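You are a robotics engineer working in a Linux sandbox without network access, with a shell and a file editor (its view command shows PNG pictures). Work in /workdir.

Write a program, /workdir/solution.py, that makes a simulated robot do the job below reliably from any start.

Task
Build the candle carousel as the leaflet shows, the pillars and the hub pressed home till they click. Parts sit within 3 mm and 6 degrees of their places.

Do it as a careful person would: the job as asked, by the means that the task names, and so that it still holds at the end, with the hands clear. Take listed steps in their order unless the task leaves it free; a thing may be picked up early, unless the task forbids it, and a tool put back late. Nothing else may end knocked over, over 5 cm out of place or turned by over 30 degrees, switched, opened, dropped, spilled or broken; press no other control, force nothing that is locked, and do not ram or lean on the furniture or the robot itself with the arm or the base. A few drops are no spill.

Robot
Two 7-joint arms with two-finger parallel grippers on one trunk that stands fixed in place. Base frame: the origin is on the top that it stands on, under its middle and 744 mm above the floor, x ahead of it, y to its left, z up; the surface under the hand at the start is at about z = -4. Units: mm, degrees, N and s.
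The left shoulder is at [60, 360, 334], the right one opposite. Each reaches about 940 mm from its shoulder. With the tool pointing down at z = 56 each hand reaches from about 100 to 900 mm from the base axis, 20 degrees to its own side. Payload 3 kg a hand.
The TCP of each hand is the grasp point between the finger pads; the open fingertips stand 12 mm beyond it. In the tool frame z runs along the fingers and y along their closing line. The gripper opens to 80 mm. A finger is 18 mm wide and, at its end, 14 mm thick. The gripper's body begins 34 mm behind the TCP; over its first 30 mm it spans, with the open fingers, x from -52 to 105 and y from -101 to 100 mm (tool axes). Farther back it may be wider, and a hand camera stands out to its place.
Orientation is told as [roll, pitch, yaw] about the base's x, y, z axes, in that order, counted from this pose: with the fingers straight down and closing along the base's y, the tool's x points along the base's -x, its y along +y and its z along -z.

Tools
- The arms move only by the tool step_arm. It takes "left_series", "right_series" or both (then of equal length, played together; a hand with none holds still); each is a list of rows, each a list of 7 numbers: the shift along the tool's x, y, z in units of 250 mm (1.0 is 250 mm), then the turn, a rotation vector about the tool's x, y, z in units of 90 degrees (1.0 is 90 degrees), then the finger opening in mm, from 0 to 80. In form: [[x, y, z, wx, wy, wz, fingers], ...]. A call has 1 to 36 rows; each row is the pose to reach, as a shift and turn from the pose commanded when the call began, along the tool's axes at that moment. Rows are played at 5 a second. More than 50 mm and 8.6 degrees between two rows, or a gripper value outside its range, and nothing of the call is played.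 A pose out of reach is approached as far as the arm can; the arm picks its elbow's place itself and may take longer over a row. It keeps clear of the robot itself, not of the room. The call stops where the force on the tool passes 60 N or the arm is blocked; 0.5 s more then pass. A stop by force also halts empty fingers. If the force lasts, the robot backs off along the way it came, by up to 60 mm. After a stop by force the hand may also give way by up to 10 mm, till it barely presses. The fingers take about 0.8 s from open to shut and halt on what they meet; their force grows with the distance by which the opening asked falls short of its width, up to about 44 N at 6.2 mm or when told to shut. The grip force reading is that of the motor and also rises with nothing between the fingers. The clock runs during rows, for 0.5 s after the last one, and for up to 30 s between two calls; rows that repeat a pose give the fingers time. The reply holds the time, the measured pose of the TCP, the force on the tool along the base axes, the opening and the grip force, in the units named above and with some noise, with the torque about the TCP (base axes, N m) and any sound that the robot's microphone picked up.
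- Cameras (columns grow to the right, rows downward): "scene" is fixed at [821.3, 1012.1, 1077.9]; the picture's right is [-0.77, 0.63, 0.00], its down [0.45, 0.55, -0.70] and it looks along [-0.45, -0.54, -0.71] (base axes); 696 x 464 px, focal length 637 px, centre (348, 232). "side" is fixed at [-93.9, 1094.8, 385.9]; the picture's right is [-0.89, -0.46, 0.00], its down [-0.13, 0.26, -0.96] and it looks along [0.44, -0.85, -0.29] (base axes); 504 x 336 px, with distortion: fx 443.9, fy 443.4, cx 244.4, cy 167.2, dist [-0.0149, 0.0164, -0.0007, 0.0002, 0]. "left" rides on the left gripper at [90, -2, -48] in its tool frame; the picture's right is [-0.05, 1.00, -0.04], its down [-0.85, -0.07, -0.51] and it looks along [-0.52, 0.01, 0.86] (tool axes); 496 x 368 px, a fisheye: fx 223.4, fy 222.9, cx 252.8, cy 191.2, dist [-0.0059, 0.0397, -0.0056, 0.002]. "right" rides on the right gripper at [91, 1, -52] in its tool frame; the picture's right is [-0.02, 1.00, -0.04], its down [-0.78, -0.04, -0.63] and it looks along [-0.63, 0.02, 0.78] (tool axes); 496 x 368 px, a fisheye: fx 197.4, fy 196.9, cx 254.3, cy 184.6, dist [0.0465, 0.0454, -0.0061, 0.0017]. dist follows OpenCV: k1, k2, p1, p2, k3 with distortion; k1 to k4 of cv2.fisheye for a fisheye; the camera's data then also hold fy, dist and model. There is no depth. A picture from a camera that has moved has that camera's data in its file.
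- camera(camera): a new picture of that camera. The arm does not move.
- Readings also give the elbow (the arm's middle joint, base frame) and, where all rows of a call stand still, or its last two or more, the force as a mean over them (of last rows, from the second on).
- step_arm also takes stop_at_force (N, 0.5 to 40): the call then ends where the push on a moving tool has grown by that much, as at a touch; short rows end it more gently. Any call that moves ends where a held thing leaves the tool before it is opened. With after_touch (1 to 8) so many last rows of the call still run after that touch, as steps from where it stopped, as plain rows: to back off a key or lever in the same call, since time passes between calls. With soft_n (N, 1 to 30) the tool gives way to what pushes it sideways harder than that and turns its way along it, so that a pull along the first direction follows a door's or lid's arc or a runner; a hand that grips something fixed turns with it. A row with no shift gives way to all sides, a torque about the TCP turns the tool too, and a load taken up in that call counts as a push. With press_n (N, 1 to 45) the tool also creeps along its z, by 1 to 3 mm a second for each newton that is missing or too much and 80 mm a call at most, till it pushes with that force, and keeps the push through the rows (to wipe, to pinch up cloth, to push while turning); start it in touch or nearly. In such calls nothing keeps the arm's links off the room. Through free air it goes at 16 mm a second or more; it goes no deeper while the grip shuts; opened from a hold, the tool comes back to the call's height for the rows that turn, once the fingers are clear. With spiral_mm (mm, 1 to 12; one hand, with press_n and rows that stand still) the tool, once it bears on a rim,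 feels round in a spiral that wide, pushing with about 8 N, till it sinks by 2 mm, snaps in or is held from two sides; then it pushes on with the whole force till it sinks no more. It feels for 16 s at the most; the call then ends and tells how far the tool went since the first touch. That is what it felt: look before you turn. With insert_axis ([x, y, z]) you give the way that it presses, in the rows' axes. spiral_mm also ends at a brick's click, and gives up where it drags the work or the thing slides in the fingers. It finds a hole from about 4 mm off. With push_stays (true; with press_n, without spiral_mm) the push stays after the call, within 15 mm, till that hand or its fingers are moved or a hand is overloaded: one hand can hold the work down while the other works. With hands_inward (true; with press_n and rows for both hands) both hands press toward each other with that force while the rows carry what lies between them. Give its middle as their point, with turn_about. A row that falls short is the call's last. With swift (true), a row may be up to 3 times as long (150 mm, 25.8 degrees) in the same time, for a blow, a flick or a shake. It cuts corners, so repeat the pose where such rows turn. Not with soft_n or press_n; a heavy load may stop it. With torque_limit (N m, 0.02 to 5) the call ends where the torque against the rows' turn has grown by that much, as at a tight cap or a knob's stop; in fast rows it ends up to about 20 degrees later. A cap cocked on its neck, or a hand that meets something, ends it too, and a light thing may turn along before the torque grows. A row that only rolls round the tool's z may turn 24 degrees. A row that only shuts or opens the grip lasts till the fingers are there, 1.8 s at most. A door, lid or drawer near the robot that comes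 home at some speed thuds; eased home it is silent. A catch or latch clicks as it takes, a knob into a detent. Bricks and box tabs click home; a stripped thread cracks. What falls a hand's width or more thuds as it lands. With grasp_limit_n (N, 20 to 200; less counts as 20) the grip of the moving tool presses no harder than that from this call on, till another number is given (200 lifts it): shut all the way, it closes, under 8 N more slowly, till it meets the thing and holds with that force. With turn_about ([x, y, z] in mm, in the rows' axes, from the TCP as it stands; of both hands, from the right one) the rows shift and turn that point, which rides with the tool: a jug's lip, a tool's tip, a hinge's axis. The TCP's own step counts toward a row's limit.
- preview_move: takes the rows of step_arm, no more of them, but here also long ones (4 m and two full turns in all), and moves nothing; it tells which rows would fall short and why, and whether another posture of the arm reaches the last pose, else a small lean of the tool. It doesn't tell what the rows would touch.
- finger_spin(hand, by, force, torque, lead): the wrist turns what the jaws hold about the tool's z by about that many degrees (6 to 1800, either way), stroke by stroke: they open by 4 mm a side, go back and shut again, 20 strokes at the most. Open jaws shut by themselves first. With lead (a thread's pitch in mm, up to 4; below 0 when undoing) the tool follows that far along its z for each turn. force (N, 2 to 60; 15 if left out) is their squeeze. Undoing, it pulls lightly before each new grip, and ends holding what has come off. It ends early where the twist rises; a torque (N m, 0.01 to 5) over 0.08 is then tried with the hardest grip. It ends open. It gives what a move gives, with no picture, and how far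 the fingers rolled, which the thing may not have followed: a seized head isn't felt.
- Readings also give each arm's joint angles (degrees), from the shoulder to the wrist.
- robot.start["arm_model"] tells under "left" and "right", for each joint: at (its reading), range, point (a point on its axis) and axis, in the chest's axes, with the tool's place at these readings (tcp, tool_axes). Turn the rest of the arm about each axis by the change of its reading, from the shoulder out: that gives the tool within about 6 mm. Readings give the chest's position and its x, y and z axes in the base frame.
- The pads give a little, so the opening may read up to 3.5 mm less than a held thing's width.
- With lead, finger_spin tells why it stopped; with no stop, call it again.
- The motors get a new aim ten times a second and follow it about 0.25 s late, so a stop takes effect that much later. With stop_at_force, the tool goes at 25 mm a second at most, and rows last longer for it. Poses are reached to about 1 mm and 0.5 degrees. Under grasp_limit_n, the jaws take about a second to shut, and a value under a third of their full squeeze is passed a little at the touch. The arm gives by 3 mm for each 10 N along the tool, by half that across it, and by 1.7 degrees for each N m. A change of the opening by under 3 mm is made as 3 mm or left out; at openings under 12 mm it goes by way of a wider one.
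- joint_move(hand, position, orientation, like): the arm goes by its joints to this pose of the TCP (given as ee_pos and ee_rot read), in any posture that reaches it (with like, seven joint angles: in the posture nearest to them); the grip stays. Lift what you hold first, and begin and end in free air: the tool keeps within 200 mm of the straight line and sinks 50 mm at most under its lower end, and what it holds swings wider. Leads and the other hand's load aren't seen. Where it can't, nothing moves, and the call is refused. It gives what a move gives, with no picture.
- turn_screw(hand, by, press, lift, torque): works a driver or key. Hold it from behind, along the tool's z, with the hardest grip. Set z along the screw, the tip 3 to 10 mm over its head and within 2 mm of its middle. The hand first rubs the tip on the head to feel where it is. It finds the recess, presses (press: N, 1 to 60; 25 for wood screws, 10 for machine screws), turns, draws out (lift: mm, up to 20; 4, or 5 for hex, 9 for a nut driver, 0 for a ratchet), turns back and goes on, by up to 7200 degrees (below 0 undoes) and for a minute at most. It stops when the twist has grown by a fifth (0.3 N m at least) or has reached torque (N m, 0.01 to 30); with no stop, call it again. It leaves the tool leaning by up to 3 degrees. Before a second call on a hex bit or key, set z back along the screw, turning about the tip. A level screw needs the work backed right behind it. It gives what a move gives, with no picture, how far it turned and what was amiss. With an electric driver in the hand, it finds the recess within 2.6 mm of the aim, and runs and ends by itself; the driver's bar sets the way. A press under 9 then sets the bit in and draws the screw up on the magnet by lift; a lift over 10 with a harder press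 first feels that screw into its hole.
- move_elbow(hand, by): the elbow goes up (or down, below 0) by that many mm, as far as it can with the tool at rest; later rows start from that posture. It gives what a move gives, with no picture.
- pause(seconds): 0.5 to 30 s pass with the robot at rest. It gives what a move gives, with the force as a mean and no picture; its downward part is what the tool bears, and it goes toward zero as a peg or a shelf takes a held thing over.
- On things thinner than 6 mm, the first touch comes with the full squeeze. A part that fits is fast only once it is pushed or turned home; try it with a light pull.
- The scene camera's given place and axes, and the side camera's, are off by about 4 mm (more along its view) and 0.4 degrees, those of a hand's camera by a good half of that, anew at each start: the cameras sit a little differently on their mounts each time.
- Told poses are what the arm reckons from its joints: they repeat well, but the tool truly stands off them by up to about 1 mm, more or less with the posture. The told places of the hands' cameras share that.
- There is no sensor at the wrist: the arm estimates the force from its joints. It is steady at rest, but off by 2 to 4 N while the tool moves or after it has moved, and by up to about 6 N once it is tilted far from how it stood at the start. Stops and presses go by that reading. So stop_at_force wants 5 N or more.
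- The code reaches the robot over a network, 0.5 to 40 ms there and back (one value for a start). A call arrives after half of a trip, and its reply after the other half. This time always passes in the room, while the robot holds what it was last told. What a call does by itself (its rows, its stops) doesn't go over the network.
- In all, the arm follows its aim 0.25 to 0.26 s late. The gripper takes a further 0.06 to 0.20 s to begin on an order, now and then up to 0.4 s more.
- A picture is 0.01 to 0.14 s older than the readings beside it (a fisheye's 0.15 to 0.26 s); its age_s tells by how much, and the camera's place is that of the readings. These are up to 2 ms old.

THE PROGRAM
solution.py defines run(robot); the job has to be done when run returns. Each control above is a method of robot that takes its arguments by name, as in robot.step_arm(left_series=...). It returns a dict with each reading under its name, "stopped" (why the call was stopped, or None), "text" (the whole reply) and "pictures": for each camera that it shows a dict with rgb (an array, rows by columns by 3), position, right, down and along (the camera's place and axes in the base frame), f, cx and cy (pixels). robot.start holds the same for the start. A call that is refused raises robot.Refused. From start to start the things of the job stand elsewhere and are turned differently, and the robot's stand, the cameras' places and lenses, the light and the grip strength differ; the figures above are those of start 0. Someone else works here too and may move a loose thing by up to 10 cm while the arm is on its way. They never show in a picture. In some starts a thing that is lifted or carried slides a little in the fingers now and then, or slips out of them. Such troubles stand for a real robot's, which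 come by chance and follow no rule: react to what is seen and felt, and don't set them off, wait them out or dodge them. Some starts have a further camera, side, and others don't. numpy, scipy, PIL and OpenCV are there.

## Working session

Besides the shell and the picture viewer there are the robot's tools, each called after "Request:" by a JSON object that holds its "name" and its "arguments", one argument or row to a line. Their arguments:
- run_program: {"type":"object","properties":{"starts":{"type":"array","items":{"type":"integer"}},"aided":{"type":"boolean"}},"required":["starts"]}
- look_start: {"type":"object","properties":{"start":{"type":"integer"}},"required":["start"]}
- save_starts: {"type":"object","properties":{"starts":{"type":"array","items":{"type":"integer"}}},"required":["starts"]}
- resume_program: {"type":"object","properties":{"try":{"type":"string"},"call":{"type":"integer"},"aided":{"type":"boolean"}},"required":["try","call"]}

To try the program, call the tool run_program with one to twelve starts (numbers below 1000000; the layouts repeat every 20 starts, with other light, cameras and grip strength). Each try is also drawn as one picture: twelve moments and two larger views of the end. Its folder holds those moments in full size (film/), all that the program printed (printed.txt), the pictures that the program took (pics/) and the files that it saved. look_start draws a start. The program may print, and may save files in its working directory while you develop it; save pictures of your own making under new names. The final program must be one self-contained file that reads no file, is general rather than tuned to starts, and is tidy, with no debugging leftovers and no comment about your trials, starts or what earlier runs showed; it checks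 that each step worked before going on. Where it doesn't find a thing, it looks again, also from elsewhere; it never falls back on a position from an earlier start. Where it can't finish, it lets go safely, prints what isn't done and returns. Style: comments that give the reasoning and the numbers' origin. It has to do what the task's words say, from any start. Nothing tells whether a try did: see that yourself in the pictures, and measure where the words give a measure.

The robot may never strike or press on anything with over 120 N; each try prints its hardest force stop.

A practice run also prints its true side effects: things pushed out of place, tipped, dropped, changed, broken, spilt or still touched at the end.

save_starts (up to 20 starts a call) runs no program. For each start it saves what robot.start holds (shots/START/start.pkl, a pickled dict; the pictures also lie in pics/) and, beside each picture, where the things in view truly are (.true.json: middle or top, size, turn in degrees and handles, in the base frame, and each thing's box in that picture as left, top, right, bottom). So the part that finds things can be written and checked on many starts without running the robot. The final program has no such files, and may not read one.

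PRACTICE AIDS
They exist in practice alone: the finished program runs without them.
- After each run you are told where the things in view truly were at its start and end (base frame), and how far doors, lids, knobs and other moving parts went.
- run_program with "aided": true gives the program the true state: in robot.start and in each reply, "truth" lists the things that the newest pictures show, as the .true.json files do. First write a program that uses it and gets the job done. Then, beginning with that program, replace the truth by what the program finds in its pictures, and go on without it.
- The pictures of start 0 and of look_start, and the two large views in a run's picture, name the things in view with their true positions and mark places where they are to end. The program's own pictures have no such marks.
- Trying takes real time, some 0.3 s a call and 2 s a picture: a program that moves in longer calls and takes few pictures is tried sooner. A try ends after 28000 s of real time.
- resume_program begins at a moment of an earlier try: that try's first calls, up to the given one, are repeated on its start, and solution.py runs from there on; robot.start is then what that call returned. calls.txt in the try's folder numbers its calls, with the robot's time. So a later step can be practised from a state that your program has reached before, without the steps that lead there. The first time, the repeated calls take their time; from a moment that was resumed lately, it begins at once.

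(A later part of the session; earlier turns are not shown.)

```bash
cd /workdir/dev && cat > /tmp/e5.py <<'EOF'
import sys; sys.path.insert(0,'/workdir/dev')
from ed import *
sub('f_','''        self.pose, self.agreement, self.count, self.visible, self.lines = guess, 0.0, 0, 0.0, []''','''        self.pose, self.agreement, self.count, self.lines = guess, 0.0, 0, []''')
sub('f_','''            self.visible = max((len(line.points) / line.whole for line in lines[::len(members)]), default=0)
''','')
sub('f_','about=None, start=None, reach','about=None, reach')
sub('f_','''move as one. start: a better first pose than guess.''','''move as one.''')
sub('f_','''        if start is not None:
            lead = inverse(about) @ start @ inverse(guess) @ about
            x[:6] = np.r_[lead[:3, 3], turn_of(lead[:3, :3])] / doubt[:6]
''','')
sub('g_','''    def add_missing(self, views, kinds=COUNTS):''','''    def add_missing(self, views, kinds=COUNTS, least=SEEN):''')
sub('g_','''seen.pose) for seen in found]
        return all(''','''seen.pose) for seen in found
                                if seen.agreement > least or kind in ("spindle", *FLAT)]
        return all(''')
span('j_','''        for x in (250, 480, None):''','''            if x:''','''        for x, least in ((250, 0.68), (480, 0.62), (None, SEEN)):  # doubtful finds wait for more views
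            if (world.all("base") or self.find_base(views)) and world.add_missing(views, least=least):
                break
''')
# arm: slides
sub('h_','''        self.opening, self.heard = 80.0, set()
''','''        self.opening, self.heard = 80.0, set()
        self.known_width = 0.0  # the opening when the held part was last seen
''')
sub('h_','''    def look(self):''','''    @property
    def has_slid(self):
        return self.held and abs(self.width - self.known_width) > 1

    def look(self):''')
sub('h_','''            raise Failed(f"the {self.name} arm stopped: {reply['stopped'] or 'out of reach'}")
''','''            if not self.has_slid:
                raise Failed(f"the {self.name} arm stopped: {reply['stopped'] or 'out of reach'}")
        if self.has_slid:
            raise Changed(f"the {self.held.kind} slid in the fingers")
''')
sub('k_','''                self.lookout.find_lost(self.arm)
''','''                if self.arm.has_slid:
                    self.sight_held(self.arm, self.arm.look())
                self.lookout.find_lost(self.arm)
''')
span('k_','''    def sight_held(''','''    def pick(''','''    def sight_held(self, arm, view):
        """Corrects the part's pose in the fingers."""
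        thing, others = arm.held, self.world.solids()

        def fit(guess, doubt):
            return Sighting([(thing.shape, np.eye(4))], [view], guess, doubt, others, np.eye(4), in_hand=True)

        def merit(seen):
            """The picture and the opening must both agree."""
            x, y, z = apply(seen.pose, thing.shape.skin).T
            pinched = y[(np.abs(x) < 10) & (z > -9) & (z < 13)]
            return seen.agreement - 0.2 * (not len(pinched) or not -2 < np.ptp(pinched) - arm.width < 6)

        # One view tells little along its own line, and the part's height was well known when it was taken.
        seen = fit(self.source.local, (1, 0.7, 0.4, 0.7, 1.5, 4))
        if merit(seen) < 0.85 or arm.has_slid or norm((seen.pose - self.source.local)[:3, 3]) > 2:
            # It may have slid down or turned, but only between the flat pads.
            down = unit(-view.tool[2, :3] * (1, 0, 1))
            starts = (view.tool @ shifted(self.source.local, down * slide) for slide in range(0, 37, 6))
            hunted = (hunt(thing.shape, [view], T, (2.5, 0, 3, 0, 5, 0), view.tool, others) for T in starts)
            slid = max((fit(inverse(view.tool) @ T, (2, 0.7, 2, 0.7, 3, 4)) for T in hunted), key=merit)
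            if merit(slid) > merit(seen) + 0.06 * (not arm.has_slid):
                seen, self.source = slid, self.source._replace(local=slid.pose)
        arm.known_width = arm.width
        if seen.agreement < 0.5:
            raise Failed(f"the {thing.kind} does not show in the fingers as it was taken")
        thing.local = seen.pose
        view.load = [(thing.shape, view.tool @ thing.local)]
        return seen

''')
sub('k_','"grip posture pose seat")','"grip posture pose seat local")')
span('k_','''    def pick(''','''    def place(''','''    def take_hold(self, stand, grip):
        """Comes down on a thing, with a look from above and one from its side, and shuts the fingers on it."""
        arm, thing = stand.arm, stand.subject
        arm.grip(grip.opening)
        arm.travel(stand.posture)
        views = [self.lookout.watch(arm)]
        self.sight(thing, views)
        goal, above = thing.pose @ stand.grasp, arm.pose
        stand.confirm(goal)
        arm.move(shifted(goal, 0.7 * (above - stand.tool)[:3, 3]))
        try:
            if arm.feel(goal) > 2:
                raise Failed("the fingers touched something on their way down")
            views.append(arm.look())
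            self.sight(thing, views)
            arm.settle(thing.pose @ stand.grasp)
            arm.grip(0)
            # Under the full squeeze the pads give by up to 3.5 mm.
            if not -5 < arm.width - grip.width * self.world.scale < 2 or arm.width < 2:
                raise Failed(f"the fingers shut to {arm.width:.1f} mm")
        except Failed:
            arm.grip(grip.opening)
            arm.move(above)
            raise

    def pick(self, stand, grip):
        arm, thing = stand.arm, stand.subject
        self.take_hold(stand, grip)
        self.source = Source(grip, stand.posture, thing.pose, thing.seat, inverse(arm.pose) @ thing.pose)
        way_out = thing.pose[:3, 2] if lean_of(thing.pose) < 7 else UP
        thing.attach(arm)
        arm.known_width = arm.width
        arm.move(shifted(arm.pose, way_out * (30 if thing.kind in RACKED else 8)), 50)

    def put_back(self):
        """Sets the held part down where it was taken from."""
        arm, thing, source = self.arm, self.arm.held, self.source
        if norm((thing.pose - source.pose)[:2, 3]) > 10:
            arm.travel(source.posture)
        above = arm.pose
        self.enter(arm, shifted(source.pose, UP * (27 if thing.kind in RACKED else 12)), shifted(source.pose, -UP))
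        thing.attach(source.seat and source.seat.owner, source.seat)
        arm.grip(source.grip.opening)
        arm.move(above)

    @staticmethod
    def enter(arm, outside, inside):
        """Lowers the held part from one pose toward another; where it meets a rim, it tries a little aside."""
        thing = arm.held
        for ahead, aside in PROBES:
            probe = turn(UP * (bearing(arm.pose[:3, 1]) - 90)) @ (ahead, aside, 0)
            arm.settle(shifted(outside, probe), thing.local)
            arm.feel(shifted(inside, probe) @ inverse(thing.local), 12)
            if (outside - thing.pose)[2, 3] > min(7, (outside - inside)[2, 3] - 4):
                return
        arm.move(shifted(arm.pose, 15 * UP), 50)
        raise Failed("it found no way in")

''')
span('k_','''        arm.settle(over(seat.depth + 2.5, threaded), thing.local)''','''        if seat.height_of(thing) < seat.depth - 3''','''        above, arm.heard = arm.pose, set()
        if threaded and thing.kind != "hub":
            self.enter(arm, over(seat.depth + 2.5, 1), over(seat.depth - 22, 1))
            # Once the tip is through, the part stands the spindle upright.
            for height, speed in ((seat.depth - 24, 12), (15, 25)):
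                if arm.feel(over(height) @ inverse(thing.local), speed) > 3:
                    arm.move(above, 50)
                    raise Failed("it caught on the spindle")
            self.enter(arm, over(14), over(-1.5))
        else:
            self.enter(arm, over(seat.depth + 2.5, threaded), over(-1.5))
''')
sub('k_','''            arm.move(shifted(above, 10 * UP), 50)
            raise Failed(f"it stopped''','''            arm.move(above, 50)
            raise Failed(f"it stopped''')
sub('k_','''PATIENCE = 9''','''# The fits have about 0.6 mm of play, and the pictures err most along the camera's view.
PROBES = [(0, 0), (1.3, 0), (-1.3, 0), (0, 1.3), (0, -1.3), (2.6, 0), (-2.6, 0)]
PATIENCE = 9''')
sub('k_','''        if seen.agreement > 0.45:
            thing.pose = seen.pose
        elif''','''        if seen.agreement > (0.4 if thing.kind == "spindle" else 0.5):
            thing.pose = seen.pose
        elif''')
# tray
sub('i_','''SIDE_GRIP = Grip((0, 0, 28), 17, 28, (71,))
''','''SIDE_GRIP = Grip((0, 0, 28), 17, 28, (71,))
RACK_GRIP = Grip((0, 0, 26), 20, 46, (0,))
''')
open('/workdir/src/i_plan.py','a').write('''

def plan_tray_path(world, arm, vanes):
    """Two poses through which the tray can be slid so that these vanes are far enough from the shoulder, or None."""
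    tray, shoulder = world.the("tray"), arm.chain.shoulder
    plate = np.c_[grid([98], range(-95, 96, 10), [0]) + (*shoulder[:2], world.table), np.zeros(20)]  # under the arm
    balls = np.vstack([world.obstacles([tray, *world.on_tray()]), plate])
    balls = balls[balls[:, 2] < world.table + 40]
    balls[:, 2] = world.table + 2
    grips = np.array([apply(vane.pose, GRIPS["vane"].point) for vane in vanes]) - shoulder

    def gaps(shift):
        return tray.shape.distance(apply(inverse(shifted(tray.pose, shift)), balls[:, :3])) - balls[:, 3]

    needed = np.minimum(gaps(np.zeros(3)) - 2, 20)
    # The table reaches some 200 mm beyond the tray's far and outer sides.
    shifts = sorted(grid(range(0, 201, 20), range(-120, 21, 20), [0]), key=norm)
    for distance, shift in product((EASY_REACH + 20, EASY_REACH - 10, EASY_REACH - 40), shifts[1:]):
        if norm((grips + shift)[:, :2]).min() > distance:
            for corner in (shift / 2, shift * (0.4, 1, 0), shift * (0.2, 1, 0), shift * (0, 1, 0)):
                if all((gaps(point) > needed).all() for point in [*np.linspace(corner, shift, 6), *np.linspace(0, corner, 6)]):
                    return [shifted(tray.pose, corner), shifted(tray.pose, shift)]
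    return None


def plan_tray_grip(world, arm, path, failures):
    """The best stand at an empty hole of the rack from which the hand can follow the tray's path."""
    tray, stands = world.the("tray"), []
    balls, beyond = arm.fixtures([tray]), arm.fixtures([tray, *world.on_tray()])
    for x, yaw in product((125, 75, 25, -25), (-90, 90)):
        grasp = pose((vec(x, 0, 0) + RACK_GRIP.point) * world.scale, tool_axes(yaw))
        stand = Stand(arm, tray, grasp, RACK_GRIP.opening, 50, balls, failures)
        if stand.cost + stand.strain < np.inf:
            if all(arm.chain.is_easy(arm.chain.solve(T @ grasp, stand.posture))
                   and arm.gap(arm.hand(RACK_GRIP.opening), T @ grasp, beyond) > 15 for T in path):
                stands.append(stand)
    if not stands:
        raise Failed("the hand can't take the tray")
    return min(stands, key=lambda stand: stand.cost + stand.strain)
''')
sub('i_','''RACK_GRIP = Grip((0, 0, 26), 20, 46, (0,))
''','''RACK_GRIP = Grip((0, 0, 26), 20, 46, (0,))
EASY_REACH = 300  # nearer to its shoulder a hand comes down to the table only with a tilt of 20 degrees or more
''')
sub('g_','''    def solids(self''','''    def on_tray(self):
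        """The loose parts that lie on the right tray."""
        tray = self.the("tray")
        return [thing for thing in self.resting() if thing.parent is None and thing.kind not in FLAT
                and tray.shape.distance(apply(inverse(tray.pose), [thing.middle]) * (1, 1, 0) + UP)[0] < 0]

    def solids(self''')
sub('k_','''                if self.advance(seats) in seats:
                    setbacks = 0
            except Failed as failure:
                print(f"{seats[0].kind}: {failure}")''','''                if not seats:
                    self.return_tray()
                elif not self.free_vanes(seats) and self.advance(seats) in seats:
                    setbacks = 0
            except Failed as failure:
                print(f"{seats[0].kind if seats else 'tray'}: {failure}")''')
sub('k_','while seats := next(filter(None, map(self.open_seats, STEPS)), None):','while (seats := next(filter(None, map(self.open_seats, STEPS)), None)) or self.tray_way_back:')
sub('k_','''        self.failures = []''','''        self.tray_way_back = None
        self.failures = []''')
sub('k_','''    def next_move(''','''    def free_vanes(self, seats):
        """Slides the tray outward once all vanes left on it are too near the shoulder; tells whether it did."""
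        arm, vanes = self.arms[1], [thing for thing in self.world.on_tray() if thing.kind == "vane"]
        if seats[0].kind != "vane" or self.arm.held or self.tray_way_back or not 0 < len(vanes) < COUNTS["vane"]:
            return False
        if max(norm((vane.pose[:3, 3] - arm.chain.shoulder)[:2]) for vane in vanes) > EASY_REACH:
            return False
        path = plan_tray_path(self.world, arm, vanes)
        if path:
            self.slide_tray(path, [path[0], self.world.the("tray").pose])
        return bool(path)

    def return_tray(self):
        self.slide_tray(self.tray_way_back, None)

    def slide_tray(self, path, way_back):
        """Drags the tray by its rack through these poses."""
        self.arm = arm = self.arms[1]
        tray, load = self.world.the("tray"), self.world.on_tray()
        stand = plan_tray_grip(self.world, arm, path, self.failures)
        arm.other.park()
        self.take_hold(stand, RACK_GRIP)
        grasp, places = inverse(tray.pose) @ arm.pose, [inverse(tray.pose) @ thing.pose for thing in load]
        try:
            # It weighs about 4 N, so a push of 15 N means that it has met something.
            if any(arm.feel(pose((*(T @ grasp)[:2, 3], arm.pose[2, 3]), arm.pose[:3, :3]), force=15) > 15 for T in path):
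                way_back = way_back or path[-1:]
                raise Failed("the tray met something")
        finally:
            self.tray_way_back, tray.pose = way_back, arm.pose @ inverse(grasp)
            tray.pose = upright((*tray.pose[:2, 3], self.world.table), bearing(tray.pose[:3, 0]))
            for thing, place in zip(load, places):
                thing.pose = tray.pose @ place
            arm.grip(RACK_GRIP.opening)
            arm.move(shifted(arm.pose, 90 * UP))
        self.sight(tray, [arm.look()])
        for thing, place in zip(load, places):
            thing.pose = tray.pose @ place

    def next_move(''')
sub('/workdir/dev/hooks.py','''@wrapm(Builder,'advance')
def _(old,s,seats):
    SNAPS[REC.n]=snap(s)''','''@wrapm(Builder,'slide_tray')
def _(old,s,path,back):
    SNAPS[REC.n]=snap(s); D('SLIDE',P(s.world.the('tray').pose),[(T-s.world.the('tray').pose)[:2,3].round() for T in path]); return old(s,path,back)
@wrapm(Builder,'free_vanes')
def _(old,s,seats):
    SNAPS[REC.n]=snap(s)''')
sub('/workdir/dev/hooks.py','''    s.seats={(k if len(k)==2 else (k[0],k[3])):v for k,v in s.seats.items()}
''','''    upgrade(s)
''')
span('/workdir/dev/hooks.py','''    for o,d in [(s,dict(arm''','real_run=run','''def upgrade(s):
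    w=s.world
    for o,d in [(s,dict(tray_way_back=None))]+[(a,dict(known_width=a.width)) for a in s.arms]+[(t.shape,dict(scale=1)) for t in w.things]:
        for k,v in d.items(): o.__dict__.setdefault(k,v)
    w.resize(w.scale)
    if not w.all('tray'):
        v=min((t for t in w.all('vane') if t.parent is None),key=lambda t:t.pose[0,3]); yaw=bearing(v.pose[:3,0])+90
        w.things.append(Thing('tray',w.shapes['tray'],upright(vec(*v.pose[:2,3],w.table)+polar(125*w.scale,yaw),yaw)))
''')
sub('/workdir/dev/hooks.py','def persistent_load(s,k): return globals()[k]','''def persistent_load(s,k):
        if k=='Source': Source.__new__.__defaults__=(None,)
        return globals()[k]''')
span('/workdir/dev/snapl.py','    for o,d in','    return G,b',"    G['upgrade'](b)\n")
EOF
python3 /tmp/e5.py; cat > t28.py <<'EOF'
"tray plans"
import sys,pickle,re
from snapl import load
for run in sys.argv[1:]:
    S=sorted(pickle.load(open(f'/workdir/runs/{run}/snaps.pkl','rb')))
    G,b=load(run,S[1]); globals().update({k:v for k,v in G.items() if k not in('print','run','sys')}); w=b.world; a=b.arms[1]
    w.things=[t for t in w.things if t.kind in FLAT or (t.kind=='vane' and norm((t.pose[:3,3]-a.chain.shoulder)[:2])<300)]
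    t=time.process_time(); p=plan_tray_path(w,a,w.all('vane')); T=w.the('tray').pose
    st=p and plan_tray_grip(w,a,p,[])
    print(run,len(w.on_tray()),P(T),p and [(X-T)[:2,3] for X in p],st and (st.tool[:3,3].round(),round(st.cost,1),st.posture.round()),round(time.process_time()-t,1))
EOF
python3 t28.py 021_start{0,1,3,4,5,7,8,9,10}
```

```text
021_start0 2 [ 347.  -194.5   -3.5] lean 0.0 yaw -5.5 [array([ 60., -10.]), array([120., -20.])] (array([ 416., -201.,   21.]), np.float64(0.5), array([ 24.,   9.,  -0., 157.,   0.,  13., -60.])) 0.1
021_start1 4 [ 312.3 -299.    -2.6] lean 0.0 yaw -8.7 None None 0.1
021_start3 3 [ 369.2 -397.    -5.2] lean 0.0 yaw 8.8 [array([ 50., -30.]), array([100., -60.])] (array([ 439., -386.,   19.]), np.float64(0.6), array([ -4.,   9.,  -0., 159.,   0.,  12.,  77.])) 0.1
021_start4 3 [ 342.6 -466.2   -2. ] lean 0.0 yaw -15.4 [array([ 60., -30.]), array([120., -60.])] (array([ 455., -497.,   22.]), np.float64(0.7), array([-19.,  12.,   0., 152.,  -0.,  16.,  86.])) 0.1
021_start5 4 [ 323.1 -375.6   -4.5] lean 0.0 yaw -13.3 None None 0.1
021_start7 3 [ 344.7 -497.8   -0.2] lean 0.0 yaw -7.1 [array([ 50., -20.]), array([100., -40.])] (array([ 415., -507.,   24.]), np.float64(0.6), array([-22.,   8.,   0., 158.,  -0.,  14.,  75.])) 0.1
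021_start8 3 [ 351.9 -385.1   -5.1] lean 0.0 yaw -2.6 [array([  0., -60.]), array([140., -60.])] (array([ 476., -391.,   21.]), np.float64(0.7), array([ -4.,  12.,   0., 152.,   0.,  15.,  88.])) 0.1
021_start9 2 [ 380.7 -407.3   -8. ] lean 0.0 yaw -7.0 [array([ 50., -30.]), array([100., -60.])] (array([ 450., -416.,   16.]), np.float64(0.7), array([ -8.,  11.,   0., 156.,  -0.,  13.,  89.])) 0.1
021_start10 4 [ 332.2 -366.9    0.9] lean 0.0 yaw 7.6 [array([  48., -120.]), array([ 120., -120.])] (array([ 449., -351.,   25.]), np.float64(0.7), array([  1.,   8.,  -0., 158.,   0.,  14.,  84.])) 0.1
```

```bash
cd /workdir/dev && cat > /tmp/e6.py <<'EOF'
import sys; sys.path.insert(0,'/workdir/dev')
from ed import *
span('i_','''    grips = np.array([apply(vane.pose''','''def plan_tray_grip''','''    grips = apply(inverse(tray.pose), [apply(vane.pose, GRIPS["vane"].point) for vane in vanes])

    def moved(x, y, yaw):
        return shifted(tray.pose @ upright((0, 0, 0), yaw), (x, y, 0))

    def gaps(T):
        return tray.shape.distance(apply(inverse(T), balls[:, :3])) - balls[:, 3]

    needed = np.minimum(gaps(tray.pose) - 2, 15)
    # The table reaches over 200 mm beyond the tray's far and outer sides. A degree of turn counts like 4 mm.
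    goals = sorted(grid(range(0, 201, 20), range(-160, 21, 20), (0, 15, 30)), key=lambda goal: norm(goal * (1, 1, 4)))
    for distance, goal in product((EASY_REACH + 20, EASY_REACH - 10, EASY_REACH - 40), goals[1:]):
        if norm((apply(moved(*goal), grips) - shoulder)[:, :2]).min() > distance:
            for corner in goal * [(0.5, 0.5, 0.5), (0.4, 1, 0.5), (0.2, 1, 0), (0, 1, 0)]:
                way = [*np.linspace(goal, corner, 6), *np.linspace(corner, 0, 6)]
                if all((gaps(moved(*point)) > needed).all() for point in way):
                    return [moved(*corner), moved(*goal)]
    return None


''')
sub('k_','''            if any(arm.feel(pose((*(T @ grasp)[:2, 3], arm.pose[2, 3]), arm.pose[:3, :3]), force=15) > 15 for T in path):''',
'''            if any(arm.feel(level(T) @ grasp, force=15) > 15 for T in path):''')
sub('k_','''        grasp, places = inverse(tray.pose) @ arm.pose, [inverse(tray.pose) @ thing.pose for thing in load]
''','''        grasp = inverse(level(tray.pose)) @ arm.pose
        places = {thing: inverse(level(tray.pose)) @ thing.pose for thing in [tray, *self.world.on_tray()]}
''')
sub('k_','''        self.arm = arm = self.arms[1]
        tray, load = self.world.the("tray"), self.world.on_tray()
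''','''        def level(T):
            return upright((*T[:2, 3], self.world.table), bearing(T[:3, 0]))

        def follow(T):
            for thing, place in places.items():
                thing.pose = level(T) @ place

        self.arm = arm = self.arms[1]
        tray = self.world.the("tray")
''')
span('k_','''            self.tray_way_back, tray.pose = way_back''','''    def next_move''','''            self.tray_way_back = way_back
            follow(arm.pose @ inverse(grasp))
            arm.grip(RACK_GRIP.opening)
            arm.move(shifted(arm.pose, 90 * UP))
        follow(self.sight(tray, [arm.look()]).pose)

''')
EOF
python3 /tmp/e6.py;python3 t28.py 021_start{1,5,10}; grep 'PICK vane' ../runs/021_start5/printed.txt | cut -c1-80
```

```text
021_start1 4 [ 312.3 -299.    -2.6] lean 0.0 yaw -8.7 None None 0.5
021_start5 4 [ 323.1 -375.6   -4.5] lean 0.0 yaw -13.3 [array([  24., -160.]), array([ 120., -160.])] (array([ 438., -403.,   20.]), np.float64(0.7), array([ -6.,   9.,   0., 159.,  -0.,  12., -83.])) 0.1
021_start10 4 [ 332.2 -366.9    0.9] lean 0.0 yaw 7.6 [array([ 50., -50.]), array([ 100., -100.])] (array([ 449., -351.,   25.]), np.float64(0.7), array([  1.,   8.,  -0., 158.,   0.,  14.,  84.])) 0.1
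[658 765s] PICK vane right [ 434. -420.   40.] yaw 77 tilt -2 cost 3.0 q [ -7.  
[701 808s] PICK vane right [ 388. -410.   40.] yaw -103 tilt 13 cost 3.1 q [ -1.
[747 855s] PICK vane right [ 342. -399.   41.] yaw 77 tilt 21 cost 4.2 q [ -8.  
[784 896s] PICK vane right [ 296. -388.   40.] yaw 77 tilt 38 cost 4.0 q [  7.  
```

```bash
cd /workdir/dev && cat >> t28.py <<'EOF'
    if not p:
        for t in w.things: print(t.kind,P(t.pose),t.shape.scale)
        print(apply(T,vec((155,165,0),(155,-116,0),(-155,165,0),(-155,-116,0))*w.scale))
EOF
python3 t28.py 021_start1
```

```text
021_start1 4 [ 312.3 -299.    -2.6] lean 0.0 yaw -8.7 None None 0.5
base [349.   31.7  -2.6] lean 0.0 yaw 53.8 0.9537231380181408
vane [ 287.9 -295.1   11.9] lean 2.3 yaw -98.3 0.9537231380181408
vane [ 335.4 -302.1   12. ] lean 2.0 yaw -98.4 0.9537231380181408
vane [ 194.5 -281.    12.1] lean 2.3 yaw -98.7 0.9537231380181408
vane [ 241.4 -288.1   11.8] lean 1.8 yaw -98.4 0.9537231380181408
leaflet [534.1  43.3  -1.8] lean 0.4 yaw -2.1 1
tray [ 312.3 -299.    -2.6] lean 0.0 yaw -8.7 0.9537231380181408
[[ 482.25 -165.81   -2.57]
 [ 441.73 -430.72   -2.57]
 [ 189.99 -121.11   -2.57]
 [ 149.48 -386.03   -2.57]]
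```

```bash
cd /workdir && wc -l src/*.py && cat src/a_head.py src/b_geom.py src/i_plan.py
```

```text
    13 src/a_head.py
   106 src/b_geom.py
    68 src/c_kin.py
   162 src/d_solid.py
   120 src/e_parts.py
   354 src/f_vision.py
   269 src/g_world.py
   293 src/h_arm.py
   187 src/i_plan.py
   129 src/j_survey.py
   383 src/k_build.py
  2084 total
"""Builds the candle carousel of the leaflet with two arms and their hand cameras."""
import re
from collections import namedtuple
from functools import cached_property
from itertools import product

import cv2
import numpy as np
from scipy import ndimage
from scipy.spatial import ConvexHull
from scipy.spatial.distance import cdist
from scipy.spatial.transform import Rotation


# ---------------------------------------------------------------------------
# Poses: 4 x 4 matrices, lengths in mm, angles in degrees
# ---------------------------------------------------------------------------
UP = np.array([0.0, 0.0, 1.0])
FINGERS_DOWN = np.diag([-1.0, 1.0, -1.0])  # the tool's axes at roll = pitch = yaw = 0


class Failed(Exception):
    """A step did not work; the text says what was seen or felt."""


class Missing(Failed):
    """A thing was sought all over the table in vain."""


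class Changed(Failed):
    """Things are no longer as they were planned with."""


class Slipped(Failed):
    """The part has left the fingers."""


def vec(*values):
    return np.array(values, float)


def norm(v):
    return np.linalg.norm(v, axis=-1)


def unit(v):
    return v / np.maximum(norm(v), 1e-9)[..., None]


def wrap(angle, period=360.0):
    return (angle + period / 2) % period - period / 2


def polar(radius, angle, z=0.0):
    return vec(radius * np.cos(np.radians(angle)), radius * np.sin(np.radians(angle)), z)


def bearing(v):
    return np.degrees(np.arctan2(v[1], v[0]))


def angle_between(a, b):
    return np.degrees(np.arccos(np.clip(unit(a) @ unit(b), -1, 1)))


def turn(rotvec):
    return cv2.Rodrigues(np.radians(np.asarray(rotvec, float)))[0]


def turn_of(matrix):
    return Rotation.from_matrix(matrix).as_rotvec(degrees=True)


def turn_onto(a, b):
    """The smallest rotation that takes direction a to direction b."""
    return turn(unit(np.cross(a, b)) * angle_between(a, b))


def pose(position=(0, 0, 0), axes=None):
    T = np.eye(4)
    T[:3, 3] = position
    if axes is not None:
        T[:3, :3] = axes
    return T


def upright(position, yaw=0.0):
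    return pose(position, turn(UP * yaw))


def inverse(T):
    return pose(-T[:3, :3].T @ T[:3, 3], T[:3, :3].T)


def apply(T, points):
    return np.asarray(points, float) @ T[:3, :3].T + T[:3, 3]


def shifted(T, by):
    return pose(T[:3, 3] + by, T[:3, :3])


def between(A, B, share):
    """The pose that share of the straight way from A to B."""
    rotvec = turn_of(A[:3, :3].T @ B[:3, :3])
    return pose(A[:3, 3] + share * (B[:3, 3] - A[:3, 3]), A[:3, :3] @ turn(share * rotvec))


def lean_of(T):
    return angle_between(T[:3, 2], UP)


def tool_axes(yaw, tilt=0.0):
    """Fingers down, tilted about their closing line (above 0 the camera rises), then yawed.

    At yaw 0 the camera is on the robot's side of the fingers.
    """
    return turn(UP * yaw) @ turn((0, tilt, 0)) @ FINGERS_DOWN



# ---------------------------------------------------------------------------
# Planning one part's move: which part, which seat, which arm, and from which side
# ---------------------------------------------------------------------------
class Seat:
    """A place on another thing. The part goes in over its last depth mm and fits again after period degrees."""

    def __init__(self, kind, owner, local, depth, period):
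        self.kind, self.owner, self.local, self.depth, self.period = kind, owner, local, depth, period

    @property
    def pose(self):
        return self.owner.pose @ self.local

    def height_of(self, thing):
        return (inverse(self.pose) @ thing.pose)[2, 3]


# point: lies between the pads. width: of the part there. opening: on the way to it.
# tilts: of the hand against the part's axis, the best first.
Grip = namedtuple("Grip", "point width opening tilts")
STEEP = (0, 10, -10, 17, 24, -20, 32, 40, 48)
LEANING = (20, 25, 15, 30, 36, 42, 50, -20, -30)  # the wrist leans away from the spindle
LEVEL = (60, -50, 70, -60, 80, -70, 90, -80, -90)  # for a part that has fallen over
GRIPS = {
    # Tall parts are held as far down as the gripper's body, 34 mm behind the TCP, allows.
    "spindle": Grip((0, 0, 192), 6, 28, STEEP),
    "pillar": Grip((0, 0, 148), 16, 36, STEEP),
    "disc": Grip((0, 0, 34), 17, 32, STEEP),
    "toadstool": Grip((0, 0, 41), 28, 44, LEANING),
    "bell": Grip((0, 0, 39), 20, 40, LEANING),
    "tree": Grip((0, 0, 33.5), 22.8, 40, LEANING),  # at the rim of a tier; its slopes would squeeze it out
    "candle": Grip((0, 0, 56), 14, 30, LEANING),
    "crown": Grip((0, 0, 22), 28, 44, STEEP),
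    "hub": Grip((0, 0, 34), 58, 76, STEEP),
    "vane": Grip((18.5, 0, 34), 12, 28, STEEP),
}
# On its way down the spindle the disc is held from the side: below 65 degrees the spindle meets the camera.
SIDE_GRIP = Grip((0, 0, 28), 17, 28, (71,))
RACK_GRIP = Grip((0, 0, 26), 20, 46, (0,))
EASY_REACH = 300  # nearer to its shoulder a hand comes down to the table only with a tilt of 20 degrees or more


class Stand:
    """The hand at one end of a move: at grasp in the frame of its subject, which is a thing or a seat."""

    def __init__(self, arm, subject, grasp, opening, rise, balls, failures):
        self.arm, self.subject, self.grasp, self.rise, self.balls = arm, subject, grasp, rise, balls
        self.tool, self.cost, hand = subject.pose @ grasp, np.inf, arm.hand(opening)
        loose = isinstance(subject, Thing) and not subject.seat
        if loose:  # a part that lies flat is taken with the very tips, which just clear its ground
            sunk = subject.skin[:, 2].min() + 1 - apply(self.tool, hand.skin)[:, 2].min()
            if sunk > 13:
                return
            self.tool = shifted(self.tool, UP * max(sunk, 0))
            self.grasp = inverse(subject.pose) @ self.tool
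        wrist = apply(self.tool, (0, 0, -215)) - arm.chain.shoulder
        if norm(wrist[:2]) > 200 and norm(wrist) < 800:
            body = apply(self.tool, hand.skin[hand.skin[:, 2] < -30])
            clutter = arm.world.table + (RACK_TOP if loose else RIM_TOP)
            gap = min(arm.gap(hand, self.tool, balls), body[:, 2].min() - clutter)
            # The pictures place things to 2 mm; from 14 mm on, more room is worth nothing.
            if gap > 2:
                self.cost = max(14 - gap, 0) ** 2 / 6 + max(norm(wrist) - 620, 0) / 15
                self.cost += abs(wrap(bearing(self.tool[:3, 1]) - 90 - bearing(wrist))) / 120  # the wrist's roll
                self.cost += 10 * sum(np.abs((self.tool - T) / (1, 1, 1, 50)).max() < 0.4 for T in failures)

    @cached_property
    def posture(self):
        """The joints rise mm above this stand, if the arm can come straight down from there; else None.

        Near the shoulder a part can be reached only along the tilted fingers.
        """
        arm, back = self.arm, -self.tool[:3, 2]
        ways = [UP, back / back[2]] if isinstance(self.subject, Thing) and back[2] > 0.6 else [UP]
        for way, joints in product(ways, arm.chain.postures(self.tool)):
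            for lift in np.linspace(0, self.rise, 3 + int(self.rise / 80)):
                T = shifted(self.tool, way * lift)
                joints = arm.chain.solve(T, joints)
                if not arm.chain.is_easy(joints) or arm.link_gap(joints, self.balls) < 8:
                    break
                if way is not UP and arm.gap(arm.hand(40), T, self.balls) < 2:
                    break
            else:
                if any(arm.ways_up(joints, self.balls)):
                    return joints
        return None

    def confirm(self, tool):
        """The clearances hold only near the pose for which they were worked out."""
        change = inverse(self.tool) @ tool
        if norm(change[:3, 3]) > 12 or norm(turn_of(change[:3, :3])) > 10:
            raise Changed("a close look calls for another plan")

    @property
    def strain(self):
        """What the posture adds to the cost: a swung or folded elbow, a twisted or straight wrist leave few ways out."""
        if self.posture is None:
            return np.inf
        _, _, swing, fold, twist, bend, _ = self.posture
        return np.maximum((abs(swing) - 15, fold - 160, abs(twist) - 50, 10 - bend), 0) @ (0.2, 0.3, 0.1, 0.3)


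Move = namedtuple("Move", "cost pick place grip")


def plan_move(world, arms, things, seats, grip, failures):
    """The cheapest move of one of the things to one of the seats; a part that is held already has no pick."""
    kind, skin, point = things[0].kind, things[0].shape.skin, vec(*grip.point) * world.scale
    holder = next((arm for arm in arms if arm.held), None)
    rise = max(skin[:, 2].max() - point[2] + 35, 50)
    # The part will have left its old place, and the side grip is made to pass the spindle.
    passed = things + (world.all("spindle") if grip is SIDE_GRIP else [])
    turns = range(0, 360, {"vane": 180, "hub": 30, "candle": 12, "pillar": 12}.get(kind, 6))
    best = Move(np.inf, None, None, grip)
    tilts = grip.tilts + (LEVEL if any(lean_of(thing.pose) > 20 for thing in things) else ())
    for rank, tilt in enumerate(tilts[:1] if holder else tilts):
        for arm in [holder] if holder else sorted(arms, key=lambda arm: arm.is_parked):
            reluctance = 2 * rank + arm.is_parked
            if reluctance >= best.cost:
                continue
            grasp = inverse(arm.held.local) if holder else pose(point, tool_axes(0, tilt))
            grasps = {turned: upright(point, turned) @ pose(-point) @ grasp for turned in turns}
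            picks = [(0, None, 0)]
            if not holder:
                around, hand = {thing: arm.fixtures([thing]) for thing in things}, arm.hand(grip.opening)
                stands = [(turned, Stand(arm, thing, T, grip.opening, rise, around[thing], failures))
                          for turned, T in grasps.items() if hand.distance(apply(inverse(T), skin)).min() > 2
                          for thing in things]
                picks = [(turned, stand, stand.cost) for turned, stand in stands if reluctance + stand.cost < best.cost]
            balls, moves = arm.fixtures(passed), []
            for seat, turned in product(seats, turns):
                fitting = [(pick, cost) for azimuth, pick, cost in picks if (azimuth - turned) % seat.period == 0]
                if fitting:
                    place = Stand(arm, seat, grasps[turned], grip.width + 7, seat.depth + 25, balls, failures)
                    moves += [Move(reluctance + cost + place.cost, pick, place, grip) for pick, cost in fitting]
            for move in sorted(moves, key=lambda move: move.cost):
                cost = move.cost
                for end in filter(None, (move.pick, move.place)):
                    cost += end.strain if cost < best.cost else 0
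                if cost < best.cost:
                    best = move._replace(cost=cost)
    return best


def plan_tray_path(world, arm, vanes):
    """Two poses through which the tray can be slid so that these vanes are far enough from the shoulder, or None."""
    tray, shoulder = world.the("tray"), arm.chain.shoulder
    plate = np.c_[grid([98], range(-95, 96, 10), [0]) + (*shoulder[:2], world.table), np.zeros(20)]  # under the arm
    balls = np.vstack([world.obstacles([tray, *world.on_tray()]), plate])
    balls = balls[balls[:, 2] < world.table + 40]
    balls[:, 2] = world.table + 2
    grips = apply(inverse(tray.pose), [apply(vane.pose, GRIPS["vane"].point) for vane in vanes])

    def moved(x, y, yaw):
        return shifted(tray.pose @ upright((0, 0, 0), yaw), (x, y, 0))

    def gaps(T):
        return tray.shape.distance(apply(inverse(T), balls[:, :3])) - balls[:, 3]

    needed = np.minimum(gaps(tray.pose) - 2, 15)
    # The table reaches over 200 mm beyond the tray's far and outer sides. A degree of turn counts like 4 mm.
    goals = sorted(grid(range(0, 201, 20), range(-160, 21, 20), (0, 15, 30)), key=lambda goal: norm(goal * (1, 1, 4)))
    for distance, goal in product((EASY_REACH + 20, EASY_REACH - 10, EASY_REACH - 40), goals[1:]):
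        if norm((apply(moved(*goal), grips) - shoulder)[:, :2]).min() > distance:
            for corner in goal * [(0.5, 0.5, 0.5), (0.4, 1, 0.5), (0.2, 1, 0), (0, 1, 0)]:
                way = [*np.linspace(goal, corner, 6), *np.linspace(corner, 0, 6)]
                if all((gaps(moved(*point)) > needed).all() for point in way):
                    return [moved(*corner), moved(*goal)]
    return None


def plan_tray_grip(world, arm, path, failures):
    """The best stand at an empty hole of the rack from which the hand can follow the tray's path."""
    tray, stands = world.the("tray"), []
    balls, beyond = arm.fixtures([tray]), arm.fixtures([tray, *world.on_tray()])
    for x, yaw in product((125, 75, 25, -25), (-90, 90)):
        grasp = pose((vec(x, 0, 0) + RACK_GRIP.point) * world.scale, tool_axes(yaw))
        stand = Stand(arm, tray, grasp, RACK_GRIP.opening, 50, balls, failures)
        if stand.cost + stand.strain < np.inf:
            if all(arm.chain.is_easy(arm.chain.solve(T @ grasp, stand.posture))
                   and arm.gap(arm.hand(RACK_GRIP.opening), T @ grasp, beyond) > 15 for T in path):
                stands.append(stand)
    if not stands:
        raise Failed("the hand can't take the tray")
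    return min(stands, key=lambda stand: stand.cost + stand.strain)
```

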